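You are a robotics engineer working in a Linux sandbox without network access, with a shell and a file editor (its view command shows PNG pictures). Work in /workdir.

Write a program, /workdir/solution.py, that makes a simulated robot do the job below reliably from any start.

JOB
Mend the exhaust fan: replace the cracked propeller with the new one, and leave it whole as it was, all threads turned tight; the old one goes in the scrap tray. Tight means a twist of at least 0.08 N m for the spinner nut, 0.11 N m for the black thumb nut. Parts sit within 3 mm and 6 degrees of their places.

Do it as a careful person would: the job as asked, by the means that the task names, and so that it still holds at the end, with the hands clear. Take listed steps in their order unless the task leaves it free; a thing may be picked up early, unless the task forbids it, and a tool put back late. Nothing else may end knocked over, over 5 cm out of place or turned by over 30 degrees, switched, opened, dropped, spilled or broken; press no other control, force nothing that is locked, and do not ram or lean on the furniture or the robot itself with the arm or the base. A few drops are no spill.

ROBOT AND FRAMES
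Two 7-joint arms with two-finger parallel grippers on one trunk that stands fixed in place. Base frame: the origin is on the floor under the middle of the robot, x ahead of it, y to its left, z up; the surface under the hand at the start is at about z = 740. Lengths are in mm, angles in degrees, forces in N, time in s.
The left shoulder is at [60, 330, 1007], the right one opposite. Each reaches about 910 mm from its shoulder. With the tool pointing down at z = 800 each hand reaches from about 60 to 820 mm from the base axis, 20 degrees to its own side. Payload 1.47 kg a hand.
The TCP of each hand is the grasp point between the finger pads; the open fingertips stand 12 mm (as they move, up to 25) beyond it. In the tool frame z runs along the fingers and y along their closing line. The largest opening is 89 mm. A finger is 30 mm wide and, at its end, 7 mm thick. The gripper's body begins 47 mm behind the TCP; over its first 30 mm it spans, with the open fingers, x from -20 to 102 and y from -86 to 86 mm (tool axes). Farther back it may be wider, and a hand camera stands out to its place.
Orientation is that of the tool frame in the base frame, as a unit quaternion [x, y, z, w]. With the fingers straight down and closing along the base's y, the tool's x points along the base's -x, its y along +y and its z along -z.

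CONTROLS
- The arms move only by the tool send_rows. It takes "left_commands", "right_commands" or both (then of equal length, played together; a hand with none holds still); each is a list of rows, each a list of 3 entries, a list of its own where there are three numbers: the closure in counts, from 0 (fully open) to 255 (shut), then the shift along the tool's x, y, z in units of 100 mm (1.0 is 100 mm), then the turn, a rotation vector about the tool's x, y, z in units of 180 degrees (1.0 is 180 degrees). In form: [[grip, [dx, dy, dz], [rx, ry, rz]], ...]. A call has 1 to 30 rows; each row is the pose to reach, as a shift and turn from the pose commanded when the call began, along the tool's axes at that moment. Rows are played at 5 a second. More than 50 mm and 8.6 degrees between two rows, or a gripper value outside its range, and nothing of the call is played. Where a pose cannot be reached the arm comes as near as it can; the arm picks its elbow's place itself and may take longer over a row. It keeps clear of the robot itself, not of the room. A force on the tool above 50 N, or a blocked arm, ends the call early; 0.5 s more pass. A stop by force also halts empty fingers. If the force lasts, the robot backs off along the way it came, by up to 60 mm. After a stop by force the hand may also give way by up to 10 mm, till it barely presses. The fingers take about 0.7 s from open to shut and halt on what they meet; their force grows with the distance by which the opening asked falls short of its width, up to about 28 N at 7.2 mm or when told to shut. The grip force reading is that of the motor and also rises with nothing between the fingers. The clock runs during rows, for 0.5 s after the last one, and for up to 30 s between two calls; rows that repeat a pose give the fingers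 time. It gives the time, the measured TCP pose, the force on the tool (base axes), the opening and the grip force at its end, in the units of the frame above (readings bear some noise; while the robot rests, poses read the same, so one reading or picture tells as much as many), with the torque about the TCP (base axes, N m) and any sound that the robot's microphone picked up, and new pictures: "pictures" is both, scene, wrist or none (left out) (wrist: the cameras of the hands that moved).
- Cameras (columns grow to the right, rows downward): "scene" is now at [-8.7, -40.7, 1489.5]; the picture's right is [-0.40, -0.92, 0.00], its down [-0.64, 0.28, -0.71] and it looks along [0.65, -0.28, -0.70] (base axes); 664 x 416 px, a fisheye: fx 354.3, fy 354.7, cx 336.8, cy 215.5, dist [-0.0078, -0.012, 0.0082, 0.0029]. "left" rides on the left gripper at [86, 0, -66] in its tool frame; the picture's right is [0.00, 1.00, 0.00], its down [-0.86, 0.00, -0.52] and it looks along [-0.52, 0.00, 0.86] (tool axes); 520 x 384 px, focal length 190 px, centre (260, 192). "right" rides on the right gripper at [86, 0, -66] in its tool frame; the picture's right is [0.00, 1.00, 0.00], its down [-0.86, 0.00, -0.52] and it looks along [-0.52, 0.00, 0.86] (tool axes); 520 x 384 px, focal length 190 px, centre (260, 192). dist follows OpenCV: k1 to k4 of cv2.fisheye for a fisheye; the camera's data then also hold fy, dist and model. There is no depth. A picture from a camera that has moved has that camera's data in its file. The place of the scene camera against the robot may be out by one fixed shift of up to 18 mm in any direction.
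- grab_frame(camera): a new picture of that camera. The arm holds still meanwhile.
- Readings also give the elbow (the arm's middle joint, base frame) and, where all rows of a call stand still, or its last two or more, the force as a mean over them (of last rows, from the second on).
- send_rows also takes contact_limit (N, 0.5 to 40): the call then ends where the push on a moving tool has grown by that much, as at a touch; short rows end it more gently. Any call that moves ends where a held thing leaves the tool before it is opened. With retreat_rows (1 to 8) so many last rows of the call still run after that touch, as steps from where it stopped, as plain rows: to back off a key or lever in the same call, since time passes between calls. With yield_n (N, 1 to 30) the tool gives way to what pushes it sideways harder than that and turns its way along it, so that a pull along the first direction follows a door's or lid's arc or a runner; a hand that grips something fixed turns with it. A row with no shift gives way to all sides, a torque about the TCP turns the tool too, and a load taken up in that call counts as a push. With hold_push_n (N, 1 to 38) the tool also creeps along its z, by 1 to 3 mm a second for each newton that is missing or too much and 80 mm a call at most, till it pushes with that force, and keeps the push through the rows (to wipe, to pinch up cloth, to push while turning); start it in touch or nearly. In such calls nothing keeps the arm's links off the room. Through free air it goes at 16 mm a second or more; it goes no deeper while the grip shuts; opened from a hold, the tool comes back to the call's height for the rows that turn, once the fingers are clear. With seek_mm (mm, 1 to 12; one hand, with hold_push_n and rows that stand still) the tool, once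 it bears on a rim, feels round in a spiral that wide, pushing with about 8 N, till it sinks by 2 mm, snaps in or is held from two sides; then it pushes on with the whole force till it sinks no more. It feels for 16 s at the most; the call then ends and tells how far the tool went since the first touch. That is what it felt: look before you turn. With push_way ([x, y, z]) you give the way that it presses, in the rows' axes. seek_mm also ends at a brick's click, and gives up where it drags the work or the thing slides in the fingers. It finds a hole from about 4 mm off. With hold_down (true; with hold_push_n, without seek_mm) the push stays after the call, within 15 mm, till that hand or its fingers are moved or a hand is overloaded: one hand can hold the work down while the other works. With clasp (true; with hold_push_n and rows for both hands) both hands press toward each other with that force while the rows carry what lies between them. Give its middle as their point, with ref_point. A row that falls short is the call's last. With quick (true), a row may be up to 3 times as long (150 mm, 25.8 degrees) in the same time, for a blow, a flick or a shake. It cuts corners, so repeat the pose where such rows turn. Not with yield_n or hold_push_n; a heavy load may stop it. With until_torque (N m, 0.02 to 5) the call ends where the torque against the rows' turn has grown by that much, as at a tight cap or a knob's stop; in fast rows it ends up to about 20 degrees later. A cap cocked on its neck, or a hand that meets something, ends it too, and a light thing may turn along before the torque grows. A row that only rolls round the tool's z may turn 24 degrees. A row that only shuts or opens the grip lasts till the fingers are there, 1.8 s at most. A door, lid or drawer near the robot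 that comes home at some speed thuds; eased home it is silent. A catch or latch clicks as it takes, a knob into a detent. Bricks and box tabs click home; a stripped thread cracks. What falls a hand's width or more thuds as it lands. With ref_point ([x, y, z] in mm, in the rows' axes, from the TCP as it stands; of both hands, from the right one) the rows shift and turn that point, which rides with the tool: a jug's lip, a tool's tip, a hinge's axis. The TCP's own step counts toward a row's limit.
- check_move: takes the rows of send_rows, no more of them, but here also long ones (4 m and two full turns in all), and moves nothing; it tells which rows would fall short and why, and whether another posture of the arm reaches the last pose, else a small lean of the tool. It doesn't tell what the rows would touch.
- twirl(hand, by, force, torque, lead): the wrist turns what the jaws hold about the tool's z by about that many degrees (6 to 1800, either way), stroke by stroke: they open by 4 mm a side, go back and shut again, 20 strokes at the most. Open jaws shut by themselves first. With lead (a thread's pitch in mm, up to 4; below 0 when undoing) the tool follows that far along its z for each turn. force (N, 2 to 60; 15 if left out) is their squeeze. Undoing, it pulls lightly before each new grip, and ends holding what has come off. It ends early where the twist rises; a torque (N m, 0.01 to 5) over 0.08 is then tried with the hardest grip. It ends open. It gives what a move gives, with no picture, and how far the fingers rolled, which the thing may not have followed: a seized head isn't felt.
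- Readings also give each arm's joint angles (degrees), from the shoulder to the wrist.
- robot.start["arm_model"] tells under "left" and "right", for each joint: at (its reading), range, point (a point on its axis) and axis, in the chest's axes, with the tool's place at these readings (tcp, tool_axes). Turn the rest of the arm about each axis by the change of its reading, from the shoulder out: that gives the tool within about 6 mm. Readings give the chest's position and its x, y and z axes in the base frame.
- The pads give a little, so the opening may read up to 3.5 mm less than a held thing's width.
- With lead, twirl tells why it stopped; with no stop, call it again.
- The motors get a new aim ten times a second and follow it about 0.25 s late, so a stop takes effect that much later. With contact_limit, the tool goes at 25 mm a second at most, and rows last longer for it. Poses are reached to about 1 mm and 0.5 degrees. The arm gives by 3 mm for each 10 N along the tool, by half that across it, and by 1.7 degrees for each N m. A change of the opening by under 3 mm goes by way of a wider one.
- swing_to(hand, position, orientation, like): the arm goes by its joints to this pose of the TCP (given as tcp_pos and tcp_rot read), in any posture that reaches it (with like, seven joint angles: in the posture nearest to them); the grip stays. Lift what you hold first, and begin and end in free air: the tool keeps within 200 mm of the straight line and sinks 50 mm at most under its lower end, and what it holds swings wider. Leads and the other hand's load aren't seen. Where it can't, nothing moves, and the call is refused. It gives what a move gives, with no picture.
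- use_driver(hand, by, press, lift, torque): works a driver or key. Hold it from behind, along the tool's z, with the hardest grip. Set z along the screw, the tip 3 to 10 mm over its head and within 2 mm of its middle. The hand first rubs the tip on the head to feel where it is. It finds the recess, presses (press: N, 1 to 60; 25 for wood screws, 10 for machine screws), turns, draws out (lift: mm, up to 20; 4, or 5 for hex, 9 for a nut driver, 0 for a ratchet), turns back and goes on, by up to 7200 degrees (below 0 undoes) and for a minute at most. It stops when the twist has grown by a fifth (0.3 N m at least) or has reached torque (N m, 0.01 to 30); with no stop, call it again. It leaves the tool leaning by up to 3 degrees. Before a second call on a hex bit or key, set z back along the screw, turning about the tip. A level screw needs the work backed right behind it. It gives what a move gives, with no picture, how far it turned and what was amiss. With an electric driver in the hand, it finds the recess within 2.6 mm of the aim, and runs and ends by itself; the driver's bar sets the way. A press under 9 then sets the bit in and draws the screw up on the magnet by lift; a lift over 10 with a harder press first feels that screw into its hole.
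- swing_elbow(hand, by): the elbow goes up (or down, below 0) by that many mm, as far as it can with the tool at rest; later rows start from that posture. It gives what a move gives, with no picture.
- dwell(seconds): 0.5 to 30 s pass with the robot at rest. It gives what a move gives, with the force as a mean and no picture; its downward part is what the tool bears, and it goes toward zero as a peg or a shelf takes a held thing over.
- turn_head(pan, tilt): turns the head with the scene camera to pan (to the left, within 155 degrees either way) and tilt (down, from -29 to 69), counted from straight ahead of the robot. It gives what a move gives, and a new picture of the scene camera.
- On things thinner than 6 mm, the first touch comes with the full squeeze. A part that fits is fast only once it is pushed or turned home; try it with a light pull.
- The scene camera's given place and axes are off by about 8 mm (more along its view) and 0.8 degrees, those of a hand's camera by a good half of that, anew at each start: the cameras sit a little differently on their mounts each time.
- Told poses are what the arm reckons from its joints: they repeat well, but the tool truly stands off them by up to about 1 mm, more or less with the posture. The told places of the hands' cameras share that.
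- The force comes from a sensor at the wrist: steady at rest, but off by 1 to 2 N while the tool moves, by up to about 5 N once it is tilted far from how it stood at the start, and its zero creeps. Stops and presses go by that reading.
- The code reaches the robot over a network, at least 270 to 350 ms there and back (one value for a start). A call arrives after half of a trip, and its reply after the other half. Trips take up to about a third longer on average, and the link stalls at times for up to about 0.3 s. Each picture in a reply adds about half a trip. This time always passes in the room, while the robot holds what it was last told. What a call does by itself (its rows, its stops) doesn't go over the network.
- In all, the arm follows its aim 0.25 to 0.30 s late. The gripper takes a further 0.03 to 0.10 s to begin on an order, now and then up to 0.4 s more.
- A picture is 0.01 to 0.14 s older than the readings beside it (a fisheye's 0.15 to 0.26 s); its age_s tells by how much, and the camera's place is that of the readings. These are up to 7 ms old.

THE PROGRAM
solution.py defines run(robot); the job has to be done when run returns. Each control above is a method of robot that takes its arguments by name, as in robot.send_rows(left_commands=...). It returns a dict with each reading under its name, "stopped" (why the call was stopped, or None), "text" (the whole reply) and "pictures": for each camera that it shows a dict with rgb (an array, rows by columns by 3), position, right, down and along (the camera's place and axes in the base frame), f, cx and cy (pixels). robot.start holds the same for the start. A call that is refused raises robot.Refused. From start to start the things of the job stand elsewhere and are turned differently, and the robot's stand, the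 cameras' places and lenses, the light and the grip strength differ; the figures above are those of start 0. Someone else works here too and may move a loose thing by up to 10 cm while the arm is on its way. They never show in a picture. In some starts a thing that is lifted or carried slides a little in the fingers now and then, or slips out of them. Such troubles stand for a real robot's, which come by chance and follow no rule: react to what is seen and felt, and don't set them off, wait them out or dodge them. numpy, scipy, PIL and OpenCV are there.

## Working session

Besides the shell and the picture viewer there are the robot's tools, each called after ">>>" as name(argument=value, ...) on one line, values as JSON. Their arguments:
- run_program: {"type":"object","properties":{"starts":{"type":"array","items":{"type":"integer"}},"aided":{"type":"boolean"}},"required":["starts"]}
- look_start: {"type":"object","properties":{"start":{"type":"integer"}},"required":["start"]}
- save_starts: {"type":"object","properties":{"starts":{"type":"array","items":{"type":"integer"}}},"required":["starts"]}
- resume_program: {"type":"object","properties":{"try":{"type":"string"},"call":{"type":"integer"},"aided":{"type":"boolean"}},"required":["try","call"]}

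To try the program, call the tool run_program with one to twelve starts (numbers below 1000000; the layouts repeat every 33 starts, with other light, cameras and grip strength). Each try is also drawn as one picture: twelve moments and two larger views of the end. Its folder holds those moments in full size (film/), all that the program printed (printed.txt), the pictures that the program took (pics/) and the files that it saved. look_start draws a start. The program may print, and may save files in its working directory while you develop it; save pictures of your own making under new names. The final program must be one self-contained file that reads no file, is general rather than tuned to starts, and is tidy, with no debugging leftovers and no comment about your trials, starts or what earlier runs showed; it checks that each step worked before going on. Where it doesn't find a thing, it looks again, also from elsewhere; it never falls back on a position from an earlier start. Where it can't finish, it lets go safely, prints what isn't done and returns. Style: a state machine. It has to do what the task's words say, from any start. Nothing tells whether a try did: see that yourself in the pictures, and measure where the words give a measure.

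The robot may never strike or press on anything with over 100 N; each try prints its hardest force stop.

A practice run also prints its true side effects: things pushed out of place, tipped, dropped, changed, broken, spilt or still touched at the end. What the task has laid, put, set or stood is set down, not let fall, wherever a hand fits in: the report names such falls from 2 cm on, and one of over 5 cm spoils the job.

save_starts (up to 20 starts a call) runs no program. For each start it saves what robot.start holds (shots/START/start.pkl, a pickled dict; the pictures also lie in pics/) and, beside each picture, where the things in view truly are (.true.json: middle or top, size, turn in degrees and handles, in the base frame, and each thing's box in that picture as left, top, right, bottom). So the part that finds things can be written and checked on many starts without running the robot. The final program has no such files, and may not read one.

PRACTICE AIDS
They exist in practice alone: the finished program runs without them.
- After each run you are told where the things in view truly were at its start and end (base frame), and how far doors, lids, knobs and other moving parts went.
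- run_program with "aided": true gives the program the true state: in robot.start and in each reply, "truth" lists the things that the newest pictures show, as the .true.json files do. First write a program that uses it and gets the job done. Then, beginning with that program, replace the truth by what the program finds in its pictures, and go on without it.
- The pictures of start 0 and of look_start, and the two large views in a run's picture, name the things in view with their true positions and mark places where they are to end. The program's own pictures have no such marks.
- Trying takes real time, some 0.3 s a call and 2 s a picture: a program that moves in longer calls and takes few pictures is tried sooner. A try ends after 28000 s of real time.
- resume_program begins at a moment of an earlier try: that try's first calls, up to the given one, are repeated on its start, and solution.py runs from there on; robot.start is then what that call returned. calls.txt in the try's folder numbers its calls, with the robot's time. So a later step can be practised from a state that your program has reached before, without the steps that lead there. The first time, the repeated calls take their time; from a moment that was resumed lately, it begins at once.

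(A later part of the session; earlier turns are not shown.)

```bash
cd /workdir && cat src/p2_find.py
```

```text
# ---------------------------------------------------------------- the parts

@dataclass(frozen=True)
class Kind:
    """A kind of part. Heights are counted from its foot."""
    name: str
    colour: object
    rings: tuple      # (radius, height) pairs that outline the round piece the fingers hold
    bore: float       # radius of the hole in its top, 0 if it has none
    span: float       # radius of the whole part
    grasp: float      # height of the fingertips when they hold it
    seat: float       # the foot's height above the floor when it is on the fan
    entry: float      # the foot's height above the floor where it meets its stud or shaft
    pitch: float = 0.0
    torque: float = 0.0

    @property
    def width(self):
        return 2 * max(radius for radius, _ in self.rings)

    @property
    def height(self):
        return self.rings[-1][1]


NUT = Kind("thumb nut", black, ((10.1, 0), (10.1, 12)), 2.6, 11, 1.5, 804, 813, pitch=0.8, torque=0.22)
SPINNER = Kind("spinner nut", red, ((11.1, 0), (11.1, 11), (9.0, 16)), 0, 12, 3.0, 793, 804, pitch=1.0, torque=0.17)
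GUARD = Kind("guard", teal, ((17.0, 18), (17.0, 26), (15.0, 30)), 0, 130, 21.0, 802, 813)
OLD = Kind("cracked propeller", brown, ((15.6, 0), (15.6, 26)), 4.3, 76, 18.0, 767, 804)
NEW = Kind("new propeller", blue, OLD.rings, OLD.bore, OLD.span, OLD.grasp, OLD.seat, OLD.entry)

CIRCLE = unit(np.arange(0.0, 360.0, 7.5))


def spot_part(view, kind, guess, radius):
    """Rough foot point of a part that stands at guess's height within radius of it, or None."""
    bladed = kind in (OLD, NEW)
    size, step = (70.0, 3.0) if bladed else (kind.width / 2, 1.5)
    points, rgb, seen = view.plan(guess + UP * kind.height * (0.8 if kind is GUARD else 0.5), radius + size + 25, step)
    field = kind.colour(rgb) * seen
    distance = np.hypot(*grid(size + 25, step))
    if bladed:
        kernel = contrast(distance < size, distance > size + 15) + contrast(distance < 15, distance > size + 15)
        score = match(field, kernel) / 1.5
    else:
        score = match(field + (kind is NUT) * ~seen, contrast(distance < size, abs(distance - size - 11) < 4))
    score, point = peak(score * (np.linalg.norm(points[..., :2] - guess[:2], axis=-1) <= radius), points)
    return at(point, guess[2]) if score > 0.62 else None


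def silhouette(kind, foot, view):
    """Points and normals of the outline that the part's round piece shows to the camera."""
    radii, heights = np.array(kind.rings, float).T
    offset = foot - view.position
    extent = (CIRCLE @ offset)[:, None] + radii
    ring = (extent / (-offset[2] - heights)).argmax(axis=1)
    return foot + CIRCLE * radii[ring, None] + UP * heights[ring, None], CIRCLE


def colour_border(colour):
    return lambda inner, outer: colour(inner) * (1 - colour(outer))


def fit_silhouette(view, kind, foot):
    values, agreed = fit_outline([view], lambda v, _: silhouette(kind, at(v, foot[2]), view), foot[:2], (20, 20),
                                 colour_border(kind.colour), (7, 3))
    return at(values, foot[2]) if agreed.mean() > 0.25 else None


def fit_bore(view, kind, foot, radius):
    """Foot point of a part from the dark hole in its top, or None."""
    step = 0.25
    points, rgb, seen = view.plan(foot + UP * kind.height, radius + 12, step)
    distance = np.hypot(*grid(10, step))
    rim = (distance > kind.bore + 1) & (distance < kind.bore + 4.5)
    level = rgb.mean(axis=-1) if kind is NUT else rgb.max(axis=-1)
    score = match(np.log(level + 0.03), contrast(rim, distance < kind.bore))
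    score *= ramp(match(kind.colour(rgb) * seen, rim / rim.sum()), 0.6, 0.9)
    score, point = peak(score * (np.linalg.norm(points[..., :2] - foot[:2], axis=-1) <= radius), points)
    return at(point, foot[2]) if score > 0.25 else None


def blade_yaw(view, kind, foot):
    """Bearing of a propeller's blades, up to quarter turns."""
    angles = np.arange(0.0, 360.0, 3.0)
    points = foot + UP * kind.height / 2 + np.arange(30.0, 62.0, 2.0)[:, None, None] * unit(angles)
    rgb, seen = view.read(view.project(points))
    known = seen * (1 - black(rgb))
    cover = kind.colour(rgb)
    wave = ((cover - (cover * known).sum() / (known.sum() + 1e-6)) * known * np.exp(4j * np.radians(angles))).sum()
    return math.degrees(np.angle(wave)) / 4


def tab_outline():
    """Points and normals round the guard's two tabs, for a guard that lies along x."""
    run = np.arange(GUARD_RING + 8, STUD_RADIUS + 0.1, 2.5)[:, None] * unit(0.0)
    end = unit(np.arange(-75.0, 76.0, 15.0))
    sides = [np.tile(unit(angle), (len(run), 1)) for angle in (90.0, -90.0)]
    normals = np.concatenate([*sides, end])
    points = np.concatenate([run, run, np.tile(STUD_RADIUS * unit(0.0), (len(end), 1))]) + TAB_HALF * normals
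    return np.concatenate([points, -points]) + UP * TAB_THICKNESS, np.concatenate([normals, -normals])


TAB_POINTS, TAB_NORMALS = tab_outline()


def tab_border(inner, outer):
    return white(inner) * ramp(inner[..., 2] - outer[..., 2], 0.05, 0.15)


def fit_tabs(view, foot):
    """The guard's place and the bearing of its tabs, or None."""
    angles = np.arange(0.0, 180.0, 1.0)
    run = np.concatenate([np.arange(-116.0, -95.0, 2.0), np.arange(96.0, 117.0, 2.0)])[:, None, None]

    def whiteness(sideways):
        rgb, seen = view.read(view.project(foot + UP * TAB_THICKNESS + run * unit(angles) + sideways * unit(angles + 90)))
        return (white(rgb) * seen).mean(axis=0)

    yaw = angles[(whiteness(-4) + whiteness(0) + whiteness(4) - whiteness(-12) - whiteness(12)).argmax()]
    values, agreed = fit_outline([view], lambda v, _: (turned(TAB_POINTS, v[2]) + at(v, foot[2]), turned(TAB_NORMALS, v[2])),
                                 [*foot[:2], yaw], (5, 5, 5), tab_border, (6, 3))
    return Spot(at(values, foot[2]), values[2]) if agreed.reshape(2, -1).mean(axis=1).min() > 0.3 else None


def confirm_part(view, kind, foot):
    """Exact foot point of a part that is expected within a few mm of foot, or None."""
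    return fit_bore(view, kind, foot, 8) if kind in (OLD, NEW) else fit_silhouette(view, kind, foot)


def find_part(view, kind, guess, radius):
    """Exact place of a part that stands at guess's height within radius of it, or None."""
    foot = spot_part(view, kind, guess, radius)
    if foot is None:
        return None
    foot = fit_bore(view, kind, foot, 20) if kind in (OLD, NEW) else fit_silhouette(view, kind, foot)
    if foot is None:
        return None
    if kind is GUARD:
        return fit_tabs(view, foot)
    return Spot(foot, blade_yaw(view, kind, foot) if kind in (OLD, NEW) else 0.0)


# ---------------------------------------------------------------- the fan, the tray, the table

PLATE_POINTS, PLATE_NORMALS = rounded_square(PLATE_HALF, PLATE_CORNER, 7.0)


def plate_border(inner, outer):
    return cream(inner) * (1 - 0.9 * cream(outer)) * ramp(outer.mean(axis=-1), 0.35, 0.50)


def plate_outline(values, view):
    """The plate's edge for a fan at (x, y) whose studs lie along the given bearing."""
    points = turned(PLATE_POINTS, values[2] + 45) + at(values, PLATE_Z)
    normals = turned(PLATE_NORMALS, values[2] + 45)
    flank_shows = ((view.position - points) * normals).sum(axis=1) > 0
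    return points - 2 * UP * flank_shows[:, None], normals


def spot_fan(view, guess, radius):
    """Rough place of the cream plate within radius of guess, or None."""
    step = 4.0
    points, rgb, seen = view.plan(at(guess, PLATE_Z), radius + 170, step)
    field = (cream(rgb) - 0.4) * seen * (1 - black(rgb))
    near = np.linalg.norm(points[..., :2] - guess[:2], axis=-1) <= radius
    best, spot = 0.3, None
    for yaw in np.arange(0.0, 90.0, 5.0):
        x, y = grid(170, step, yaw + 45)
        box = np.maximum(abs(x), abs(y))
        kernel = contrast((box < PLATE_HALF) & (np.hypot(x, y) > 92), (box > PLATE_HALF) & (box < PLATE_HALF + 14))
        score, point = peak(match(field, kernel) * near, points)
        if score > best:
            best, spot = score, Spot(point, yaw)
    return spot


def fit_fan(view, fan):
    """Exact place of the fan near where it was, or None unless two sides at right angles agree."""
    values, agreed = fit_outline([view], plate_outline, [*fan.point[:2], fan.yaw], (30, 30, 10), plate_border, (12, 5, 3))
    sides = agreed.reshape(2, 2, -1).sum(axis=(0, 2))
    if sides.min() < 8 or sides.sum() < 28:
        return None
    return Spot(at(values, PLATE_Z), values[2])


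def find_fan(view, fan):
    """The fan's exact place, where it was or as far off as it may have been pushed; or None."""
    found = fit_fan(view, fan)
    if found is None or apart(found.point, fan.point) > 6:
        rough = spot_fan(view, fan.point, 140)
        if rough is not None:
            return fit_fan(view, Spot(rough.point, fan.yaw + wrap(rough.yaw - fan.yaw, 90)))
    return found


def calibrate(views, fan):
    """The hand camera's mounting error and the fan's place, from several views of the plate."""
    def outline(values, view):
        index = 9 + 6 * views.index(view)
        return plate_outline(values, view.remount(values[3:9] + values[index:index + 6]))

    start = [*fan.point[:2], fan.yaw] + [0.0] * (6 + 6 * len(views))
    spread = [50, 50, 20] + [5, 5, 5, 0.5, 0.5, 0.5] + [0.3, 0.3, 0.3, 0.05, 0.05, 0.05] * len(views)
    values, agreed = fit_outline(views, outline, start, spread, plate_border, (18, 8, 4, 3))
    if agreed.reshape(len(views), -1).sum(axis=1).min() < 45:
        return None
    return values[3:9], Spot(at(values, PLATE_Z), values[2])


def studs(fan):
    """The two studs' points at the plate's height, the one nearer to the robot first."""
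    return sorted((fan.point + STUD_RADIUS * unit(fan.yaw + turn) for turn in (0, 180)), key=lambda point: point[0])


def off_plate(fan, points):
    """How far the points lie outside the plate, seen from above."""
    return abs(turned(points - fan.point, -fan.yaw - 45)[..., :2]).max(axis=-1) - PLATE_HALF


def nut_share(view, stud):
    """How much of a thumb nut shows on this stud, from 0 to 1."""
    return view.share(black, at(stud, NUT.seat + NUT.height) + 6.5 * CIRCLE)


def neutral(rgb):
    r, g, b, level = shares(rgb)
    return (np.maximum(abs(r - b), abs(r + b - 2 * g)) < 0.11) & (level > 0.5)


FLOOR_POINTS, FLOOR_NORMALS = rounded_square(TRAY_HALF - 7, 16.0, 8.0)


def floor_outline(values, view):
    """The edge of the tray's floor, or its rim where that hides the floor."""
    normals = turned(FLOOR_NORMALS, values[2])
    floor = turned(FLOOR_POINTS, values[2]) + at(values, TRAY_FLOOR)
    rim = floor + 5 * normals + UP * (TRAY_RIM - TRAY_FLOOR)
    extents = [((edge - view.position) * normals).sum(axis=1) / (view.position[2] - edge[:, 2]) for edge in (floor, rim)]
    return np.where((extents[0] < extents[1])[:, None], floor, rim), normals


def floor_border(inner, outer):
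    level = outer.mean(axis=-1)
    return neutral(inner) * ramp(inner.mean(axis=-1) - level, 0.05, 0.25) * (level > 0.35) * (brown(outer) < 0.3)


def spot_tray(view, guess, radius, least):
    """Rough place of the tray, a light grey square between darker walls, within radius of guess; or None."""
    step, run = 3.0, 45
    shrink = (view.position[2] - TRAY_RIM) / (view.position[2] - TRAY_FLOOR)
    best, spot = least, None
    for yaw in np.arange(0.0, 90.0, 4.0):
        points, rgb, seen = view.plan(at(guess, TRAY_RIM), radius + 110, step, yaw)
        known = (seen & (brown(rgb) < 0.3) & (rgb.mean(axis=-1) > 0.35)).astype(np.float32)
        level = np.log(rgb.mean(axis=-1) + 0.05)
        sides = []
        for axis, sign in ((0, 1), (1, 1), (0, -1), (1, -1)):
            away = sign * unit(yaw + 90 * axis) @ (guess - view.position)
            offset = min(TRAY_HALF - 2, (TRAY_HALF - 7) * shrink - away * (1 - shrink))
            both = np.roll(known, sign, axis) * np.roll(known, -sign, axis)
            drop = ramp(np.roll(level, sign, axis) - np.roll(level, -sign, axis), 0.06, 0.20) * both
            drop = cv2.dilate(drop.astype(np.float32), np.ones((3, 1) if axis == 0 else (1, 3)))
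            window = (run, 1) if axis == 0 else (1, run)
            side = (cv2.blur(drop, window) + 0.04) / (cv2.blur(both, window) + 0.12)
            sides.append(np.roll(np.minimum(side, 1), -sign * round(offset / step), axis))
        stained = cv2.blur(known * ~neutral(rgb), (run, run))
        score = (np.mean(sides, axis=0) + np.min(sides, axis=0)) / 2 - 2 * stained
        score, point = peak(score * (np.linalg.norm(points[..., :2] - guess[:2], axis=-1) <= radius), points)
        if score > best:
            best, spot = score, Spot(at(point, TRAY_FLOOR), yaw)
    return spot


def find_tray(view, guess, radius):
    """Exact place of the tray within radius of guess, or None."""
    rough = spot_tray(view, guess, radius, 0.55)
    if rough is None:
        return None
    values, agreed = fit_outline([view], floor_outline, [*rough.point[:2], rough.yaw], (15, 15, 5), floor_border, (10, 5))
    return Spot(at(values, TRAY_FLOOR), values[2]) if agreed.mean() > 0.25 else rough


def free_place(view, fan, wish, span, taken, usable):
    """The bare spot of table nearest to wish with room for a part of this span, or None.

    taken lists (point, span) of places to keep clear; usable(points) masks where the hand can work.
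    """
    step = 5.0
    points, rgb, seen = view.plan(at(wish, TABLE_Z), 420, step)
    bare = cv2.medianBlur((neutral(rgb) & (rgb.mean(axis=-1) < 1.45) & seen).astype(np.uint8), 3)
    room = cv2.distanceTransform(np.pad(bare, 1), cv2.DIST_L2, 5)[1:-1, 1:-1] * step
    for point, other in taken:
        room = np.minimum(room, np.linalg.norm(points[..., :2] - point[:2], axis=-1) - other)
    fits = (room > span + 12) & (off_plate(fan, points) > max(span + 15, 120)) & usable(points)
    score = np.minimum(room - span, 45) * 3 - np.linalg.norm(points[..., :2] - wish[:2], axis=-1)
    return peak(np.where(fits, score, -np.inf), points)[1] if fits.any() else None
```

```bash
cd /workdir && cat src/p3_arm.py
```

```text
# ---------------------------------------------------------------- the arms

SHUT, FULL_OPENING = 255, 88.8
FINGER_LENGTH, WRIST_LENGTH, SHOULDER_OFFSET, ARM_REACH = 25.0, 247.0, 76.0, 632.0
POINTING_DOWN = Rotation.from_quat([0, 1, 0, 0])


class Trouble(Exception):
    """A step did not work out; it may be tried again."""


class Dropped(Trouble):
    """The part has left the fingers."""


@dataclass(frozen=True)
class Pose:
    """Where the fingertips are, the hand's yaw, and how far it leans to reach farther."""
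    tip: np.ndarray
    yaw: float
    lean: float = 0.0

    @property
    def grip_point(self):
        return np.array([-self.lean / 4, 0.0, FINGER_LENGTH])

    def tool(self):
        rotation = Rotation.from_euler("ZY", [self.yaw, self.lean], degrees=True) * POINTING_DOWN
        return self.tip - rotation.apply(self.grip_point), rotation

    def raised(self, rise):
        return replace(self, tip=self.tip + rise * UP)

    def at_height(self, z):
        return replace(self, tip=at(self.tip, z))

    def toward(self, other, share):
        return Pose(self.tip + share * (other.tip - self.tip), self.yaw + share * (other.yaw - self.yaw),
                    self.lean + share * (other.lean - self.lean))


def finger_dip(lean):
    """How far a leaning finger's corner hangs below the grip point."""
    return (15 - lean / 4) * math.sin(math.radians(lean))


def grip_for(opening):
    return round(SHUT * (1 - opening / FULL_OPENING))


@dataclass
class Hold:
    """A part in the fingers: the fingertips' height over its foot, and its yaw against the hand's."""
    part: object
    hang: float
    twist: float


class Arm:
    """One arm with its gripper and its camera."""

    def __init__(self, robot, name):
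        self.robot, self.name = robot, name
        self.side = 1 if name == "left" else -1
        self.shoulder = np.array(robot.start["chest position"]) + [60.0, 330.0 * self.side, 0.0]
        self.grip, self.hold, self.parked, self.mount_error = 0, None, False, None
        self.take_readings(robot.start)
        self.aim = self.position, self.rotation
        self.pose = self.measured(Pose(self.position, self.facing(self.position)))
        picture = robot.start["pictures"][name]
        self.eye = self.rotation.inv().apply(np.array(picture["position"]) - self.position)
        self.eye_axes = self.rotation.inv().apply([picture[axis] for axis in ("right", "down", "along")])
        self.grey = table_colour(picture["rgb"])

    def take_readings(self, reply):
        self.reply = reply
        self.position = np.array(reply[self.name + "_tcp_pos"], float)
        self.rotation = Rotation.from_quat(reply[self.name + "_tcp_rot"])
        self.lift_force = reply[self.name + "_wrist_force"][2]
        self.opening = reply[self.name + "_gripper_width"]

    def measured(self, near):
        """The pose that the readings give, with its angles counted near to those of near."""
        x, y, _ = self.rotation.as_matrix().T
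        lean = math.degrees(math.asin(x[2]))
        pose = Pose(self.position, near.yaw + wrap(bearing(y) - 90 - near.yaw), near.lean if abs(lean - near.lean) < 2 else lean)
        return replace(pose, tip=self.position + self.rotation.apply(pose.grip_point))

    def facing(self, point):
        """The yaw with the camera on the far side, where the wrist is in the middle of its range."""
        return bearing(point - self.shoulder) + 180

    def nearest_yaw(self, point, yaw, period):
        return self.facing(point) + wrap(yaw - self.facing(point), period)

    def reaches(self, pose):
        position, rotation = pose.tool()
        wrist = position - rotation.apply(WRIST_LENGTH * UP) - self.shoulder
        return math.hypot(math.hypot(*wrist[:2]) - SHOULDER_OFFSET, wrist[2]) <= ARM_REACH

    def lean_for(self, tips, leans, turn=0.0):
        """The least of these leans with which the hand gets to all the points."""
        return next((lean for lean in leans if all(self.reaches(Pose(tip, self.facing(tip) + turn, lean)) for tip in tips)), leans[-1])

    def viewpoint(self, point, distance, yaw=None, leans=(0.0, 12.0, 24.0), slant=14.0):
        """A pose from which the camera sees the point at this distance, clear of the fingers."""
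        yaw = self.facing(point) if yaw is None else yaw
        sight = distance * np.array([-math.sin(math.radians(slant)), 0.0, math.cos(math.radians(slant))])
        for lean in leans if abs(yaw - self.facing(point)) < 60 else leans[:1]:
            pose = Pose(point, yaw, lean)
            pose = replace(pose, tip=point + pose.tool()[1].apply(pose.grip_point - self.eye - sight))
            if self.reaches(pose):
                return pose
        inward = unit(bearing(self.shoulder - pose.tip))
        steps = (replace(pose, tip=pose.tip + back * inward) for back in range(5, 300, 5))
        return next((nearer for nearer in steps if self.reaches(nearer)), pose)

    def play(self, steps, loaded=False, **options):
        """Play (grip, pose) steps as rows. Gives why the call stopped, or None.

        Unless the hand is loaded, the next move starts from the measured pose, which takes out what is off.
        """
        while len(steps) > 30:
            stopped = self.play(steps[:24], loaded, **{key: options[key] for key in options if key != "pictures"})
            if stopped:
                return stopped
            steps = steps[24:]
        origin, back = self.aim[0], self.aim[1].inv()
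        tools = [pose.tool() for _, pose in steps]
        rows = [[grip, (back.apply(position - origin) / 100).tolist(), ((back * rotation).as_rotvec() / math.pi).tolist()]
                for (grip, _), (position, rotation) in zip(steps, tools)]
        self.parked = False
        self.take_readings(self.robot.send_rows(**{self.name + "_commands": rows}, **options))
        stopped = self.reply["stopped"]
        self.grip, goal = steps[-1]
        short = np.linalg.norm(self.position - tools[-1][0]) > 8
        adrift = stopped or short or "hold_push_n" in options
        self.pose = self.measured(self.pose.toward(goal, 0.5)) if adrift else goal
        self.aim = tools[-1] if loaded and not adrift else (self.position, self.rotation)
        if self.hold and (self.opening < self.hold.part.kind.width - 6 or "left the" in (stopped or "")):
            raise Dropped(f"the {self.hold.part.kind.name} left the fingers")
        if not options.keys() & {"contact_limit", "until_torque", "hold_push_n"} and adrift:
            raise Trouble(f"the {self.name} hand did not get there: {stopped or 'out of reach'}")
        return stopped

    def path(self, poses, step=35.0):
        """Steps through the poses, short enough for one row each."""
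        steps, last = [], self.pose
        for pose in poses:
            turn = math.hypot(pose.yaw - last.yaw, pose.lean - last.lean)
            count = max(1, math.ceil(np.linalg.norm(pose.tip - last.tip) / step - 1e-6), math.ceil(turn / 8.0 - 1e-6))
            steps += [(self.grip, last.toward(pose, i / count)) for i in range(1, count + 1)]
            last = pose
        return steps

    def move(self, *poses, step=35.0):
        steps = self.path(poses, step)
        self.play(steps + steps[-1:])

    def look(self, *poses):
        """Move through the poses, come to rest and take a picture."""
        steps = self.path(poses or [self.pose])
        self.play(steps + steps[-1:] * 2, pictures="wrist")
        view = View(self.reply["pictures"][self.name], self.position + self.rotation.apply(self.eye),
                    self.rotation.apply(self.eye_axes), self.grey)
        return view if self.mount_error is None else view.remount(self.mount_error)

    def feel(self, z, creep=8.0, limit=3.0):
        """Go straight down or up to this height, creeping over the last stretch. True if something stops the hand."""
        start, goal = self.pose, self.pose.at_height(z)
        way = abs(z - start.tip[2])
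        fast = max(way - creep, 0.0)
        marks = np.concatenate([np.linspace(0, fast, math.ceil(fast / 4.5) + 1)[1:],
                                np.linspace(fast, way, math.ceil((way - fast) / 1.3) + 1)[1:], [way]])
        return bool(self.play([(self.grip, start.toward(goal, mark / max(way, 1e-6))) for mark in marks], contact_limit=limit))

    def seek(self, push):
        """Press down and feel round for the hole. True if the part has gone in."""
        way = self.aim[1].inv().apply(-UP).tolist()
        return "sank" in (self.play([(self.grip, self.pose)] * 3, hold_push_n=push, seek_mm=4, push_way=way) or "")

    def set_grip(self, grip, loaded=False):
        self.play([(self.grip, self.pose), (grip, self.pose), (grip, self.pose)], loaded)

    def turning(self, goal, rate, grip):
        """Steps that set the grip and then turn the hand about the upright through its fingertips."""
        start = self.pose
        count = max(1, math.ceil(abs(goal.yaw - start.yaw) / rate - 1e-6))
        first = [(self.grip, start)] + [(grip, start)] * (grip != self.grip)
        return first + [(grip, start.toward(goal, i / count)) for i in range(1, count + 1)]

    def turn_rate(self):
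        return 8.4 if self.pose.lean else 23.9

    def turn_back(self, goal, grip):
        """Open the fingers and swing them round the part to goal."""
        options = {"quick": True} if self.pose.lean else {}
        steps = self.turning(goal, 22.5 if self.pose.lean else self.turn_rate(), grip)
        self.play(steps + steps[-1:], **options)

    def tugs(self, free_force, steps=()):
        """After the steps, pull up a little. True if what the fingers grip holds them down."""
        pose = steps[-1][1] if steps else self.pose
        self.play([*steps] + [(SHUT, pose.raised(2.5))] * 2, loaded=True)
        self.pose = pose
        return self.lift_force < free_force - 1.2

    def park(self):
        """Swing out of the way, into a posture with room at every joint."""
        if not self.parked:
            tip = np.array([380.0, 400.0 * self.side, 975.0])
            pose = Pose(tip, self.facing(tip))
            position, rotation = pose.tool()
            self.take_readings(self.robot.swing_to(hand=self.name, position=position.tolist(), orientation=rotation.as_quat().tolist(),
                                                   like=[-10, -20, 0, 120, 0, 70, 0]))
            self.aim, self.pose, self.parked = (self.position, self.rotation), self.measured(pose), True
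```

```bash
cd /workdir && cat src/p4_job.py && cat devlog.py dev1.py
```

```text
# ---------------------------------------------------------------- the job

OVER_FAN, OVER_TABLE = 845.0, 785.0    # least heights of a carried part's foot
THREAD_TURN = 2300.0                   # about how far a nut turns between tight and free
WORK_AREA = np.array([550.0, 0.0, TABLE_Z])


class Place(Enum):
    FAN = "on the fan"
    TABLE = "on the table"
    TRAY = "in the tray"
    HAND = "in a hand"


class State(Enum):
    SURVEY = "find the fan, the new propeller and the scrap tray"
    NUTS_OFF = "undo the thumb nuts"
    GUARD_OFF = "lift the guard off"
    SPINNER_OFF = "undo the spinner nut"
    SCRAP = "put the cracked propeller in the scrap tray"
    PROPELLER_ON = "fit the new propeller"
    SPINNER_ON = "tighten the spinner nut"
    GUARD_ON = "put the guard back"
    NUTS_ON = "tighten the thumb nuts"
    INSPECT = "check the mended fan"
    DONE = "done"


@dataclass
class Part:
    kind: Kind
    stud: int = None
    place: Place = Place.FAN
    spot: Spot = None
    tight: bool = False


class Job:
    """What is known about the table, and one method for each state."""

    def __init__(self, robot):
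        self.robot = robot
        self.arms = self.left, self.right = Arm(robot, "left"), Arm(robot, "right")
        self.fan = self.tray = self.blades = None
        self.scene_shift = np.zeros(3)
        self.nuts = [Part(NUT, 0), Part(NUT, 1)]
        self.guard, self.spinner, self.old, self.new = Part(GUARD), Part(SPINNER), Part(OLD), Part(NEW, place=Place.TABLE)
        self.parts = [*self.nuts, self.guard, self.spinner, self.old, self.new]

    # ---- getting about

    def seat(self, part):
        """The part's foot point when it is on the fan."""
        return at(self.fan.point if part.stud is None else studs(self.fan)[part.stud], part.kind.seat)

    def nearest_arm(self, point):
        return min(self.arms, key=lambda arm: apart(arm.shoulder, point))

    def use(self, arm):
        """Clear the other arm away, and calibrate this one's camera on its first use."""
        (self.right if arm is self.left else self.left).park()
        if arm.mount_error is None:
            self.calibrate(arm)
        return arm

    def route(self, arm, goal):
        """Poses that take the hand, and what it holds, to goal without touching the fan."""
        start = arm.pose
        span, hang = (arm.hold.part.kind.span, arm.hold.hang) if arm.hold else (35.0, 4.0)
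        turn = math.hypot(goal.yaw - start.yaw, goal.lean - start.lean)
        way = apart(start.tip, goal.tip)
        if way < 5 and turn < 3:
            return [goal]
        count = max(math.ceil(way / 26), math.ceil(turn / 8))
        poses = [start.toward(goal, i / count) for i in range(count + 1)]
        floors = np.array([hang + (OVER_FAN if off_plate(self.fan, pose.tip) < span + 30 else OVER_TABLE) for pose in poses])
        index = np.arange(count + 1)
        floors = (floors - 20 * abs(index[:, None] - index)).max(axis=1)
        poses = [pose.at_height(max(pose.tip[2], floor)) for pose, floor in zip(poses, floors)]
        return poses + [goal] * bool(poses[-1].tip[2] > goal.tip[2])

    def look_from(self, arm, goal):
        return arm.look(*self.route(arm, goal))

    def look_at(self, arm, point, distance, **options):
        """A picture of the point from about this far, with the fingers kept above the fan."""
        pose = arm.viewpoint(point, distance, **options)
        while off_plate(self.fan, pose.tip) < 110 and pose.tip[2] < OVER_FAN:
            distance += 10
            pose = arm.viewpoint(point, distance, **options)
        return self.look_from(arm, pose)

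    def scene(self, pan=-8, tilt=52):
        view = View(self.robot.turn_head(pan=pan, tilt=tilt)["pictures"]["scene"])
        view.position = view.position + self.scene_shift
        return view

    # ---- finding things

    def calibrate(self, arm):
        views, seen = [], self.fan
        for turn, distance, leans in ((-100, 230, (0.0,)), (0, 215, (20.0,)), (100, 200, (0.0,))):
            yaw = arm.facing(self.fan.point) + turn * arm.side
            views.append(self.look_at(arm, self.fan.point, distance, yaw=yaw, leans=leans))
            rough = spot_fan(views[-1], self.fan.point, 140)
            if rough is None:
                raise Trouble("the fan is not where it was seen")
            seen = Spot(rough.point, seen.yaw + wrap(rough.yaw - seen.yaw, 90))
            self.fan = seen
        result = calibrate(views, seen)
        if result is None:
            raise Trouble("the views of the fan do not agree")
        arm.mount_error, self.fan = result
        return views

    def hover(self, arm, pose_over_fan):
        """Go to the pose that pose_over_fan() gives and measure the fan from there; follow it if it has moved."""
        for _ in range(4):
            view = self.look_from(arm, pose_over_fan())
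            found = find_fan(view, self.fan)
            if found is None:
                self.search_fan(arm)
                continue
            moved, self.fan = apart(found.point, self.fan.point), found
            if moved < 10:
                return view
        raise Trouble("the fan cannot be measured")

    def search_fan(self, arm):
        found = find_fan(self.look_at(arm, self.fan.point, 270), self.fan)
        if found is None:
            arm.park()
            found = spot_fan(self.scene(), self.fan.point, 300)
        if found is None:
            raise Trouble("the fan is nowhere to be seen")
        self.fan = Spot(found.point, self.fan.yaw + wrap(found.yaw - self.fan.yaw, 90))

    def sightings(self, arm, last, spot_in):
        """Rough places to look at: where a thing was, then wherever spot_in(view, guess, radius) sees it."""
        if last is not None:
            yield last
            yield spot_in(self.look_at(arm, last, 280, slant=18), last, 150)
        arm.park()
        for pan, tilt in ((-8, 52), (-30, 55), (15, 62)):
            yield spot_in(self.scene(pan, tilt), WORK_AREA, 480)
        for ahead, sideways in ((-260, -180), (-260, 0), (-260, 180), (-60, -260), (100, -260)):
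            point = at(self.fan.point + [ahead, sideways, 0], TABLE_Z)
            yield spot_in(self.look_at(arm, point, 280, slant=18), point, 170)

    def locate(self, arm, part):
        """Measure a part on the table from straight above."""
        kind = part.kind
        for guess in self.sightings(arm, part.spot and part.spot.point, lambda view, near, radius: spot_part(view, kind, near, radius)):
            for _ in range(3):
                if guess is None:
                    break
                yaw = arm.nearest_yaw(guess, part.spot.yaw - 90, 180) if kind is GUARD else None
                view = self.look_at(arm, guess, 150 + 0.7 * kind.span, yaw=yaw, slant=12)
                spot = find_part(view, kind, guess, 30) or find_part(view, kind, guess, 130)
                if spot and apart(spot.point, guess) < 25:
                    part.spot = spot
                    return
                guess = spot and spot.point
        raise Trouble(f"the {kind.name} is nowhere to be seen")

    def locate_tray(self, arm):
        def spot_in(view, near, radius):
            spot = spot_tray(view, near, radius, 0.3)
            return spot and spot.point

        for guess in self.sightings(arm, self.tray and self.tray.point, spot_in):
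            if guess is not None:
                self.tray = find_tray(self.look_at(arm, guess, 250), guess, 130)
                if self.tray:
                    return
        raise Trouble("the scrap tray is nowhere to be seen")

    def parking_place(self, arm, part):
        """A bare spot in front of the fan for the part, leaving room for the guard while that is still on."""
        view = self.scene()
        taken = [(other.spot.point, other.kind.span + 20) for other in self.parts
                 if other.place is Place.TABLE and other.spot and other is not part]

        def choose(hand, span):
            def usable(points):
                distance = np.linalg.norm(points[..., :2] - hand.shoulder[:2], axis=-1)
                return (distance > 260) & (distance < 620) & (points[..., 0] > 250)
            return free_place(view, self.fan, self.fan.point + [-260, 70 * hand.side, 0], span, taken, usable)

        if self.guard.place is Place.FAN and part is not self.guard:
            kept = choose(self.nearest_arm(self.fan.point), GUARD.span)
            taken += [(kept, GUARD.span + 20)] * (kept is not None)
        point = choose(arm, max(part.kind.span, 22))
        if point is None:
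            raise Trouble(f"there is no room on the table for the {part.kind.name}")
        return point

    # ---- handling parts

    def grasp(self, arm, part, pose, foot):
        """Straddle the part that stands on foot, coming down from above in this pose, and shut the fingers."""
        kind = part.kind
        goal = at(foot, foot[2] + kind.grasp + finger_dip(pose.lean))
        above = Pose(at(foot, arm.pose.tip[2]), pose.yaw, pose.lean)
        arm.play([(grip_for(kind.width + 11), step) for _, step in arm.path([above, above])])
        if arm.feel(goal[2], creep=4) and arm.pose.tip[2] > goal[2] + 3:
            raise Trouble(f"the fingers met something over the {kind.name}")
        arm.set_grip(SHUT, loaded=True)
        if abs(arm.opening - kind.width) > 3:
            raise Trouble(f"the fingers missed the {kind.name}")

    def take(self, arm, part, foot_z, yaw=0.0):
        """Count the part in the fingers as held."""
        arm.hold = Hold(part, arm.pose.tip[2] - foot_z, yaw - arm.pose.yaw)
        part.place = Place.HAND

    def let_go(self, arm, place):
        """Open the fingers and raise them clear of the part."""
        part, hang = arm.hold.part, arm.hold.hang
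        part.place, part.spot = place, Spot(arm.pose.tip - hang * UP, arm.pose.yaw + arm.hold.twist)
        arm.hold = None
        arm.set_grip(grip_for(part.kind.width + 11))
        return arm.look(arm.pose.raised(10), arm.pose.raised(45))

    def pick(self, arm, part, lean, yaw_for):
        """Pick the part up from the table, with the yaw that yaw_for(spot) gives."""
        kind = part.kind
        self.locate(arm, part)
        for _ in range(3):
            spot = part.spot
            pose = Pose(spot.point + (kind.height + 22) * UP, yaw_for(spot), lean)
            arm.grip = grip_for(kind.width + 11)
            again = confirm_part(self.look_from(arm, pose), kind, spot.point)
            if again is not None and apart(again, spot.point) < 3:
                self.grasp(arm, part, pose, spot.point)
                self.take(arm, part, TABLE_Z, spot.yaw)
                arm.move(arm.pose.raised(6), arm.pose.raised(25))
                return
            self.locate(arm, part)
        raise Trouble(f"the {kind.name} does not stay put")

    def set_down(self, arm, point, place):
        """Carry the held part to point, lower it till it stands and let go."""
        part = arm.hold.part
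        yaw = arm.pose.yaw if part.kind is GUARD else arm.facing(point)
        arm.move(*self.route(arm, Pose(point + (arm.hold.hang + 30) * UP, yaw, arm.pose.lean)))
        level = point[2] + arm.hold.hang
        if not arm.feel(level - 6, creep=12) or arm.pose.tip[2] > level + 9:
            raise Trouble(f"the {part.kind.name} did not come to stand")
        arm.hold.hang = arm.pose.tip[2] - point[2]
        view = self.let_go(arm, place)
        standing = confirm_part(view, part.kind, part.spot.point)
        if standing is not None:
            part.spot.point = standing
        return standing is not None

    def lift_off(self, arm):
        """Draw the held part off its stud or shaft. False if it is still fast."""
        kind = arm.hold.part.kind
        return not arm.feel(kind.entry + arm.hold.hang + 8, creep=0, limit=4)

    def offer(self, arm, lean, yaw_for):
        """Bring the held part down over its stud or shaft, feeling for it if need be."""
        part, hang = arm.hold.part, arm.hold.hang
        kind = part.kind

        def over():
            return Pose(at(self.seat(part), kind.entry + hang + 22), yaw_for(), lean)

        for _ in range(3):
            self.check_hold(arm, self.hover(arm, over))
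            arm.move(over().raised(-14))
            arm.feel(kind.entry + hang - 8, creep=13)
            if arm.pose.tip[2] < kind.entry + hang - 1.8 or arm.seek(5):
                if kind.pitch or self.push_home(arm):
                    return
            arm.move(arm.pose.at_height(over().tip[2]), step=8)
        raise Trouble(f"the {kind.name} does not go on")

    @staticmethod
    def push_home(arm):
        """Lower the entered part to its seat. False if it sticks on the way."""
        level = arm.hold.part.kind.seat + arm.hold.hang
        for _ in range(3):
            arm.feel(level - 5, creep=10)
            if arm.pose.tip[2] < level + 2.5:
                return True
            arm.seek(5)
        return False

    def check_hold(self, arm, view):
        pass

    # ---- threads

    @staticmethod
    def stance(arm, seat):
        """The lean, and half the stroke, with which the arm can turn a nut on this seat."""
        for lean, swing in ((0.0, 119.0), (20.0, 54.0), (32.0, 45.0)):
            if arm.reaches(Pose(at(seat, OVER_FAN + 5), arm.facing(seat) + swing, lean)):
                break
        return lean, swing

    def unscrew(self, arm, part, swing):
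        """From above a nut, undo it stroke by stroke and lift it off."""
        kind, foot, open_grip = part.kind, self.seat(part), grip_for(part.kind.width + 11)
        first, last = arm.facing(foot) - swing, arm.facing(foot) + swing
        arm.turn_back(replace(arm.pose, yaw=first), open_grip)
        free_force = arm.lift_force
        self.grasp(arm, part, arm.pose, foot)
        part.tight, seated = False, arm.pose
        for stroke in range(1, math.ceil((THREAD_TURN + 900) / (2 * swing)) + 1):
            rise = kind.pitch * min(stroke * 2 * swing, THREAD_TURN) / 360
            goal = replace(seated.raised(rise), yaw=last)
            fast = arm.tugs(free_force, arm.turning(goal, arm.turn_rate(), SHUT))
            if abs(arm.opening - kind.width) > 3:
                raise Trouble(f"the fingers lost the {kind.name}")
            if not fast:
                self.take(arm, part, kind.seat + rise)
                if self.lift_off(arm):
                    return
                arm.hold, part.place = None, Place.FAN
                arm.move(goal, step=5)
            arm.turn_back(replace(goal, yaw=first), open_grip)
            free_force = arm.lift_force
        raise Trouble(f"the {kind.name} does not come off")

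    def start_thread(self, arm, swing, free_force):
        """Turn the offered nut back, then on with a light push, till it holds against a pull."""
        kind, sunk = arm.hold.part.kind, arm.pose
        first, last = arm.facing(sunk.tip) + swing, arm.facing(sunk.tip) - swing
        for press in (0.7, 1.5, 2.5):
            arm.play(arm.turning(replace(sunk.raised(0.3), yaw=first), arm.turn_rate(), SHUT), loaded=True)
            arm.pose = arm.pose.raised(-0.3 - press)
            goal = replace(arm.pose.raised(-kind.pitch * swing / 180), yaw=last)
            if arm.tugs(free_force, arm.turning(goal, min(arm.turn_rate(), 15.0), SHUT)):
                arm.pose = goal.raised(press)
                return
        raise Trouble(f"the {kind.name} does not take the thread")

    def run_down(self, arm, part, swing, turned_by):
        """Screw a started nut down and tighten it, till the twist comes twice running with hardly any turn."""
        kind, open_grip = part.kind, grip_for(part.kind.width + 11)
        first = arm.facing(arm.pose.tip) + swing
        lowest = kind.seat + kind.grasp + finger_dip(arm.pose.lean)
        pose, torque, snug, firm = arm.pose, kind.torque, False, 0
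        while turned_by < THREAD_TURN + 1500:
            pose = replace(pose, yaw=first)
            arm.turn_back(pose, open_grip)
            if snug:
                arm.set_grip(SHUT, loaded=True)
                by, rate, limit = 50.0, 2.0, torque
            else:
                by, rate, limit = 2 * swing, arm.turn_rate() if turned_by < THREAD_TURN - 900 else min(arm.turn_rate(), 10.0), 0.11
            goal = Pose(at(pose.tip, max(lowest, pose.tip[2] - kind.pitch * by / 360)), first - by, pose.lean)
            stopped = arm.play(arm.turning(goal, rate, SHUT), loaded=True, until_torque=limit)
            if abs(arm.opening - kind.width) > 3:
                raise Trouble(f"the fingers lost the {kind.name}")
            advance = first - arm.pose.yaw
            turned_by += advance
            pose = pose.toward(goal, np.clip(advance / by, 0, 1))
            if snug and not stopped:
                torque = max(0.85 * torque, 0.7 * kind.torque)
            firm = firm + 1 if snug and stopped else 0
            snug = bool(stopped)
            if firm == 2:
                break
        arm.set_grip(open_grip)
        arm.move(arm.pose.raised(10), arm.pose.at_height(OVER_FAN + 8))
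        if firm < 2:
            raise Trouble(f"the {kind.name} does not get tight")
        part.tight = True

    def take_off_nut(self, part):
        if part.place is Place.FAN:
            arm = self.use(self.nearest_arm(self.seat(part)))
            lean, swing = self.stance(arm, self.seat(part))
            arm.grip = grip_for(part.kind.width + 11)
            self.hover(arm, lambda: Pose(at(self.seat(part), OVER_FAN + 5), arm.facing(self.seat(part)), lean))
            point = self.parking_place(arm, part)
            self.unscrew(arm, part, swing)
            self.set_down(arm, point, Place.TABLE)

    def put_on_nut(self, part):
        if part.tight:
            return
        arm = self.use(self.nearest_arm(self.seat(part)))
        lean, swing = self.stance(arm, self.seat(part))
        self.pick(arm, part, lean, lambda spot: arm.facing(spot.point))
        free_force = arm.lift_force
        self.offer(arm, lean, lambda: arm.facing(self.seat(part)))
        self.start_thread(arm, swing, free_force)
        arm.hold, part.place = None, Place.FAN
        self.run_down(arm, part, swing, 2 * swing)

    # ---- the states

    def survey(self):
        for arm in self.arms:
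            arm.park()
        for pan, tilt in ((-8, 52), (-30, 45), (15, 45)):
            view = self.scene(pan, tilt)
            self.fan = rough = spot_fan(view, WORK_AREA, 420)
            if rough:
                break
        else:
            raise Trouble("the fan is nowhere to be seen")
        views = self.calibrate(self.left)
        self.scene_shift += self.fan.point - rough.point
        view.position = view.position + self.fan.point - rough.point
        along, across = (sum(nut_share(v, stud) for v in views for stud in studs(Spot(self.fan.point, self.fan.yaw + turn)))
                         for turn in (0, 90))
        if max(along, across) < 1.5:
            raise Trouble("no thumb nuts show on the fan")
        self.fan.yaw += 90 * (across > along)
        self.tray = spot_tray(view, WORK_AREA, 480, 0.3)
        propeller = spot_part(view, NEW, WORK_AREA, 480)
        self.new.spot = None if propeller is None else Spot(propeller)
        return State.NUTS_OFF

    def nuts_off(self):
        for nut in self.nuts:
            self.take_off_nut(nut)
        return State.GUARD_OFF

    def guard_yaw(self, arm, spot):
        return arm.nearest_yaw(spot.point, spot.yaw - 90, 180)

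    def guard_off(self):
        if self.guard.place is Place.FAN:
            arm = self.use(self.nearest_arm(self.fan.point))
            lean = arm.lean_for([at(self.fan.point, OVER_FAN + 25)], (0.0, 12.0, 20.0), 45)
            arm.grip = grip_for(GUARD.width + 11)
            self.hover(arm, lambda: Pose(at(self.fan.point, OVER_FAN + 20), self.guard_yaw(arm, self.fan), lean))
            point = self.parking_place(arm, self.guard)
            self.grasp(arm, self.guard, arm.pose, self.seat(self.guard))
            self.take(arm, self.guard, GUARD.seat, self.fan.yaw)
            if not self.lift_off(arm):
                raise Trouble("the guard is still fast")
            self.set_down(arm, point, Place.TABLE)
        return State.SPINNER_OFF

    def spinner_off(self):
        if self.blades is None:
            arm = self.use(self.nearest_arm(self.fan.point))
            view = self.hover(arm, lambda: arm.viewpoint(self.fan.point, 200, slant=8))
            self.blades = blade_yaw(view, OLD, self.seat(self.old)) - self.fan.yaw
        self.take_off_nut(self.spinner)
        return State.SCRAP

    def scrap(self):
        if self.old.place is not Place.TRAY:
            arm = self.use(self.right)
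            self.locate_tray(arm)
            lean = arm.lean_for([at(self.fan.point, OVER_FAN + 25), at(self.tray.point, OVER_FAN + 25)], (0.0, 12.0, 20.0))
            if self.old.place is Place.FAN:
                arm.grip = grip_for(OLD.width + 11)
                self.hover(arm, lambda: Pose(at(self.fan.point, OVER_FAN + 5), arm.facing(self.fan.point), lean))
                self.grasp(arm, self.old, arm.pose, self.seat(self.old))
                self.take(arm, self.old, OLD.seat)
                if not self.lift_off(arm):
                    raise Trouble("the cracked propeller is still fast")
            else:
                self.pick(arm, self.old, lean, lambda spot: arm.facing(spot.point))
            view = self.look_from(arm, Pose(at(self.tray.point, OVER_TABLE + 20 + arm.hold.hang), arm.facing(self.tray.point), lean))
            self.tray = find_tray(view, self.tray.point, 130) or self.tray
            self.set_down(arm, self.tray.point, Place.TRAY)
        return State.PROPELLER_ON

    def propeller_on(self):
        if self.new.place is not Place.FAN:
            arm = self.use(self.right)
            lean = arm.lean_for([at(self.fan.point, OVER_FAN + 25)], (0.0, 12.0, 20.0))
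            twist = self.fan.yaw + self.blades - arm.facing(self.fan.point)
            self.pick(arm, self.new, lean, lambda spot: arm.nearest_yaw(spot.point, spot.yaw - twist, 90))
            self.offer(arm, lean, lambda: arm.nearest_yaw(self.fan.point, self.fan.yaw + self.blades - arm.hold.twist, 90))
            self.let_go(arm, Place.FAN)
        return State.SPINNER_ON

    def spinner_on(self):
        self.put_on_nut(self.spinner)
        return State.GUARD_ON

    def guard_on(self):
        if self.guard.place is not Place.FAN:
            arm = self.use(self.nearest_arm(self.fan.point))
            lean = arm.lean_for([at(self.fan.point, OVER_FAN + 25)], (0.0, 12.0, 20.0), 45)
            self.pick(arm, self.guard, lean, lambda spot: self.guard_yaw(arm, spot))
            self.offer(arm, lean, lambda: arm.nearest_yaw(self.fan.point, self.fan.yaw - arm.hold.twist, 180))
            self.let_go(arm, Place.FAN)
        return State.NUTS_ON

    def nuts_on(self):
        for nut in self.nuts:
            self.put_on_nut(nut)
        return State.INSPECT

    def inspect(self):
        arm = self.use(self.nearest_arm(self.fan.point))
        self.hover(arm, lambda: arm.viewpoint(self.fan.point, 230, self.guard_yaw(arm, self.fan)))
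        arm.park()
        return State.DONE


def run(robot):
    job = Job(robot)
    actions = {State.SURVEY: job.survey, State.NUTS_OFF: job.nuts_off, State.GUARD_OFF: job.guard_off,
               State.SPINNER_OFF: job.spinner_off, State.SCRAP: job.scrap, State.PROPELLER_ON: job.propeller_on,
               State.SPINNER_ON: job.spinner_on, State.GUARD_ON: job.guard_on, State.NUTS_ON: job.nuts_on,
               State.INSPECT: job.inspect}
    state = State.SURVEY
    while state is not State.DONE:
        try:
            state = actions[state]()
        except (Trouble, robot.Refused) as trouble:
            print(f"Could not {state.value}: {trouble}")
            on_trouble(job, robot)
            return
    print("The fan is mended.")


# ===== development logging (not part of the final program)
import pickle, sys, traceback, time as _time
_LOG = open('log.txt', 'w')
_N = {'calls': 0, 'clock': 0.0}
def L(*a):
    print(f"{_N['calls']:4d} {_N['clock']:6.1f}", *a, file=_LOG); _LOG.flush()
def _r(x, n=1):
    if isinstance(x, Spot): return f"({_r(x.point, n)} {x.yaw:.2f})"
    if isinstance(x, Pose): return f"<{_r(x.tip, n)} {x.yaw:.1f} {x.lean:.0f}>"
    if isinstance(x, np.ndarray): return '[' + ' '.join(f'{v:.{n}f}' for v in x.ravel()) + ']'
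    if isinstance(x, (Kind,)): return x.name
    if isinstance(x, Part): return x.kind.name + ('' if x.stud is None else str(x.stud))
    if isinstance(x, Arm): return x.name
    if isinstance(x, float): return f'{x:.2f}'
    if isinstance(x, (tuple, list)): return '(' + ','.join(_r(v, n) for v in x[:4]) + ')'
    if isinstance(x, View): return 'view'
    if callable(x): return 'f'
    return str(x)
_SHORT = {'black thumb nut': 'nut', 'small wire guard': 'guard', 'spinner nut': 'spin', 'cracked propeller': 'old', 'new propeller': 'new', 'exhaust fan': 'fan', 'scrap': 'tray'}
class _Robot:
    def __init__(s, r): s._r = r; s.start = r.start; s.Refused = r.Refused
    def __getattr__(s, name):
        f = getattr(s._r, name)
        def g(**kw):
            _N['calls'] += 1
            try: r = f(**kw)
            except s.Refused as e:
                L('REFUSED', name, e); raise
            _N['clock'] = r.get('clock', _N['clock'])
            if r.get('pictures') and r.get('truth'):
                L('    truth', '; '.join(f"{_SHORT.get(t['name'], t['name'])} {' '.join('%g' % v for v in t.get('centre', t.get('top')))} y{t.get('yaw'):g}" + (f" TILT{t['tilt']}" if t.get('tilt') else '') for t in r['truth']))
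            if name != 'send_rows': L(name, [l for l in r['text'].split('\n') if not l.startswith(('clock', 'left_', 'right_', 'chest', 'head'))][:2] if name != 'turn_head' else '')
            return r
        return g
_play = Arm.play
def _logged_play(s, steps, loaded=False, **o):
    if len(steps) > 30: return _play(s, steps, loaded, **o)
    who = sys._getframe(1).f_code.co_name
    try: return _play(s, steps, loaded, **o)
    finally:
        r, h = s.reply, s.name
        extra = [l for l in r['text'].split('\n') if not l.startswith(('clock', 'left_', 'right_', 'chest', 'head', 'pict')) and 'joints allow' not in l]
        m = s.measured(steps[-1][1])
        L(f"  {who} {h[0]} n{len(steps)} {_r(m)} e{_r(m.tip - steps[-1][1].tip)} F{_r(np.array(r[h + '_wrist_force']))} Tz{r[h + '_wrist_torque'][2]} w{s.opening} J1/7={r[h + '_joint angles'][0]:.0f}/{r[h + '_joint angles'][6]:.0f}", str(extra).replace('; the commanded pose is now the measured one', '') if extra else '')
Arm.play = _logged_play
_VIEWS = {}
_look = Arm.look
def _logged_look(s, *p):
    v = _look(s, *p)
    _VIEWS[_N['calls']] = dict(arm=s.name, position=v.position, axes=v.axes, told=(v.told_position, v.told_axes), grey=v.grey, pose=(s.pose.tip, s.pose.yaw, s.pose.lean), tcp=(s.position, s.rotation.as_quat()), truth=s.reply.get('truth'), hold=s.hold and (s.hold.part.kind.name, s.hold.hang, s.hold.twist))
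    pickle.dump(_VIEWS, open('views.pkl', 'wb'))
    return v
Arm.look = _logged_look
def _wrap_fn(name):
    f = globals()[name]
    def g(*a, **k):
        r = f(*a, **k); L(f"    {name}({', '.join(_r(x) for x in a[1:])}) -> {_r(r, 2)}"); return r
    globals()[name] = g
for _n in ('find_fan', 'find_part', 'confirm_part', 'calibrate', 'find_tray', 'spot_tray', 'spot_part', 'free_place', 'blade_yaw', 'fit_tabs'): _wrap_fn(_n)
def _wrap_m(name):
    f = getattr(Job, name)
    def g(s, *a, **k):
        L(f"{name.upper()} {' '.join(_r(x) for x in a)}")
        try: return f(s, *a, **k)
        except Exception as e:
            if not getattr(e, 'seen', False):
                e.seen = True; L('TROUBLE', name, repr(e))
                if not isinstance(e, Trouble): L(traceback.format_exc())
            raise
    setattr(Job, name, g)
for _n in list(Job.__dict__):
    if _n in ('survey', 'nuts_off', 'guard_off', 'spinner_off', 'scrap', 'propeller_on', 'spinner_on', 'guard_on', 'nuts_on', 'inspect', 'unscrew', 'pick', 'set_down', 'offer', 'start_thread', 'run_down', 'grasp', 'locate', 'recover'): _wrap_m(_n)
_run = run
def run(robot):
    _run(_Robot(robot)); print('calls', _N['calls'], 'clock', _N['clock'])
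def on_trouble(job, robot):
    for arm in job.arms:
        if not arm.parked:
            try:
                arm.hold = None
                robot.dwell(seconds=1)
                robot.grab_frame(camera=arm.name); robot.grab_frame(camera='scene')
            except Exception as e: L('on_trouble', e)
def _check_hold(s, arm, view):
    k = arm.hold.part.kind; foot = arm.measured(arm.pose).tip - arm.hold.hang * UP
    rel = lambda p: None if p is None else _r(turned(p - foot, 180 - arm.pose.yaw)[:2], 2)
    L('    HELD', k.name, 'hang %.1f' % arm.hold.hang, 'foot', _r(foot), 'sil', rel(fit_silhouette(view, k, foot)) if k is not NEW else '', 'bore', rel(fit_bore(view, k, foot, 8)) if k.bore else '', 'want yaw %.2f' % (arm.pose.yaw + arm.hold.twist))
    if k is GUARD: fit_tabs(view, foot)
Job.check_hold = _check_hold
```

```bash
cd /workdir; ls runs | tail -30; cat dev.py
```

```text
003_start0
004_start0
005_start0
006_start0
006_start1
007_start0
007_start15
007_start2
007_start3
008_start0
009_start0
010_start0
010_start1
010_start17
010_start19
010_start2
010_start23
010_start24
010_start26
010_start30
010_start6
010_start7
010_start9
import json,glob,pickle,numpy as np,cv2
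def load(f):
    d=json.load(open(f[:-4]+'.json')); d['rgb']=cv2.imread(f)[:,:,::-1].copy(); return d
def truth(s):
    T={}
    for f in glob.glob(f'shots/{s%33}/pics/*.true.json'):
        for t in json.load(open(f))['things']: T.setdefault(t['name'],t)
    return T
def pics(run,cam): return sorted(glob.glob(f'runs/{run}/pics/*_{cam}.png'))
S12=[0,1,2,6,7,9,17,19,23,24,26,30]
import re
MOUNT=np.array([[0,1,0],[-.856,0,-.517],[-.517,0,.856]])
def views10(s,h):
    import core
    L=[l for l in open(f'runs/010_start{s}/printed.txt') if l.startswith('play') and f' {h} ' in l]
    out=[]
    for f,l in zip(pics(f'010_start{s}',h)[1:],L):
        d=load(f); p=np.array(eval(re.search(r' p=(\[.*?\])',l).group(1)))
        R=np.array([d['right'],d['down'],d['along']]).T@MOUNT
        out.append(core.View(d,position=p+R@[86.4,0,-66]))
    return out
```

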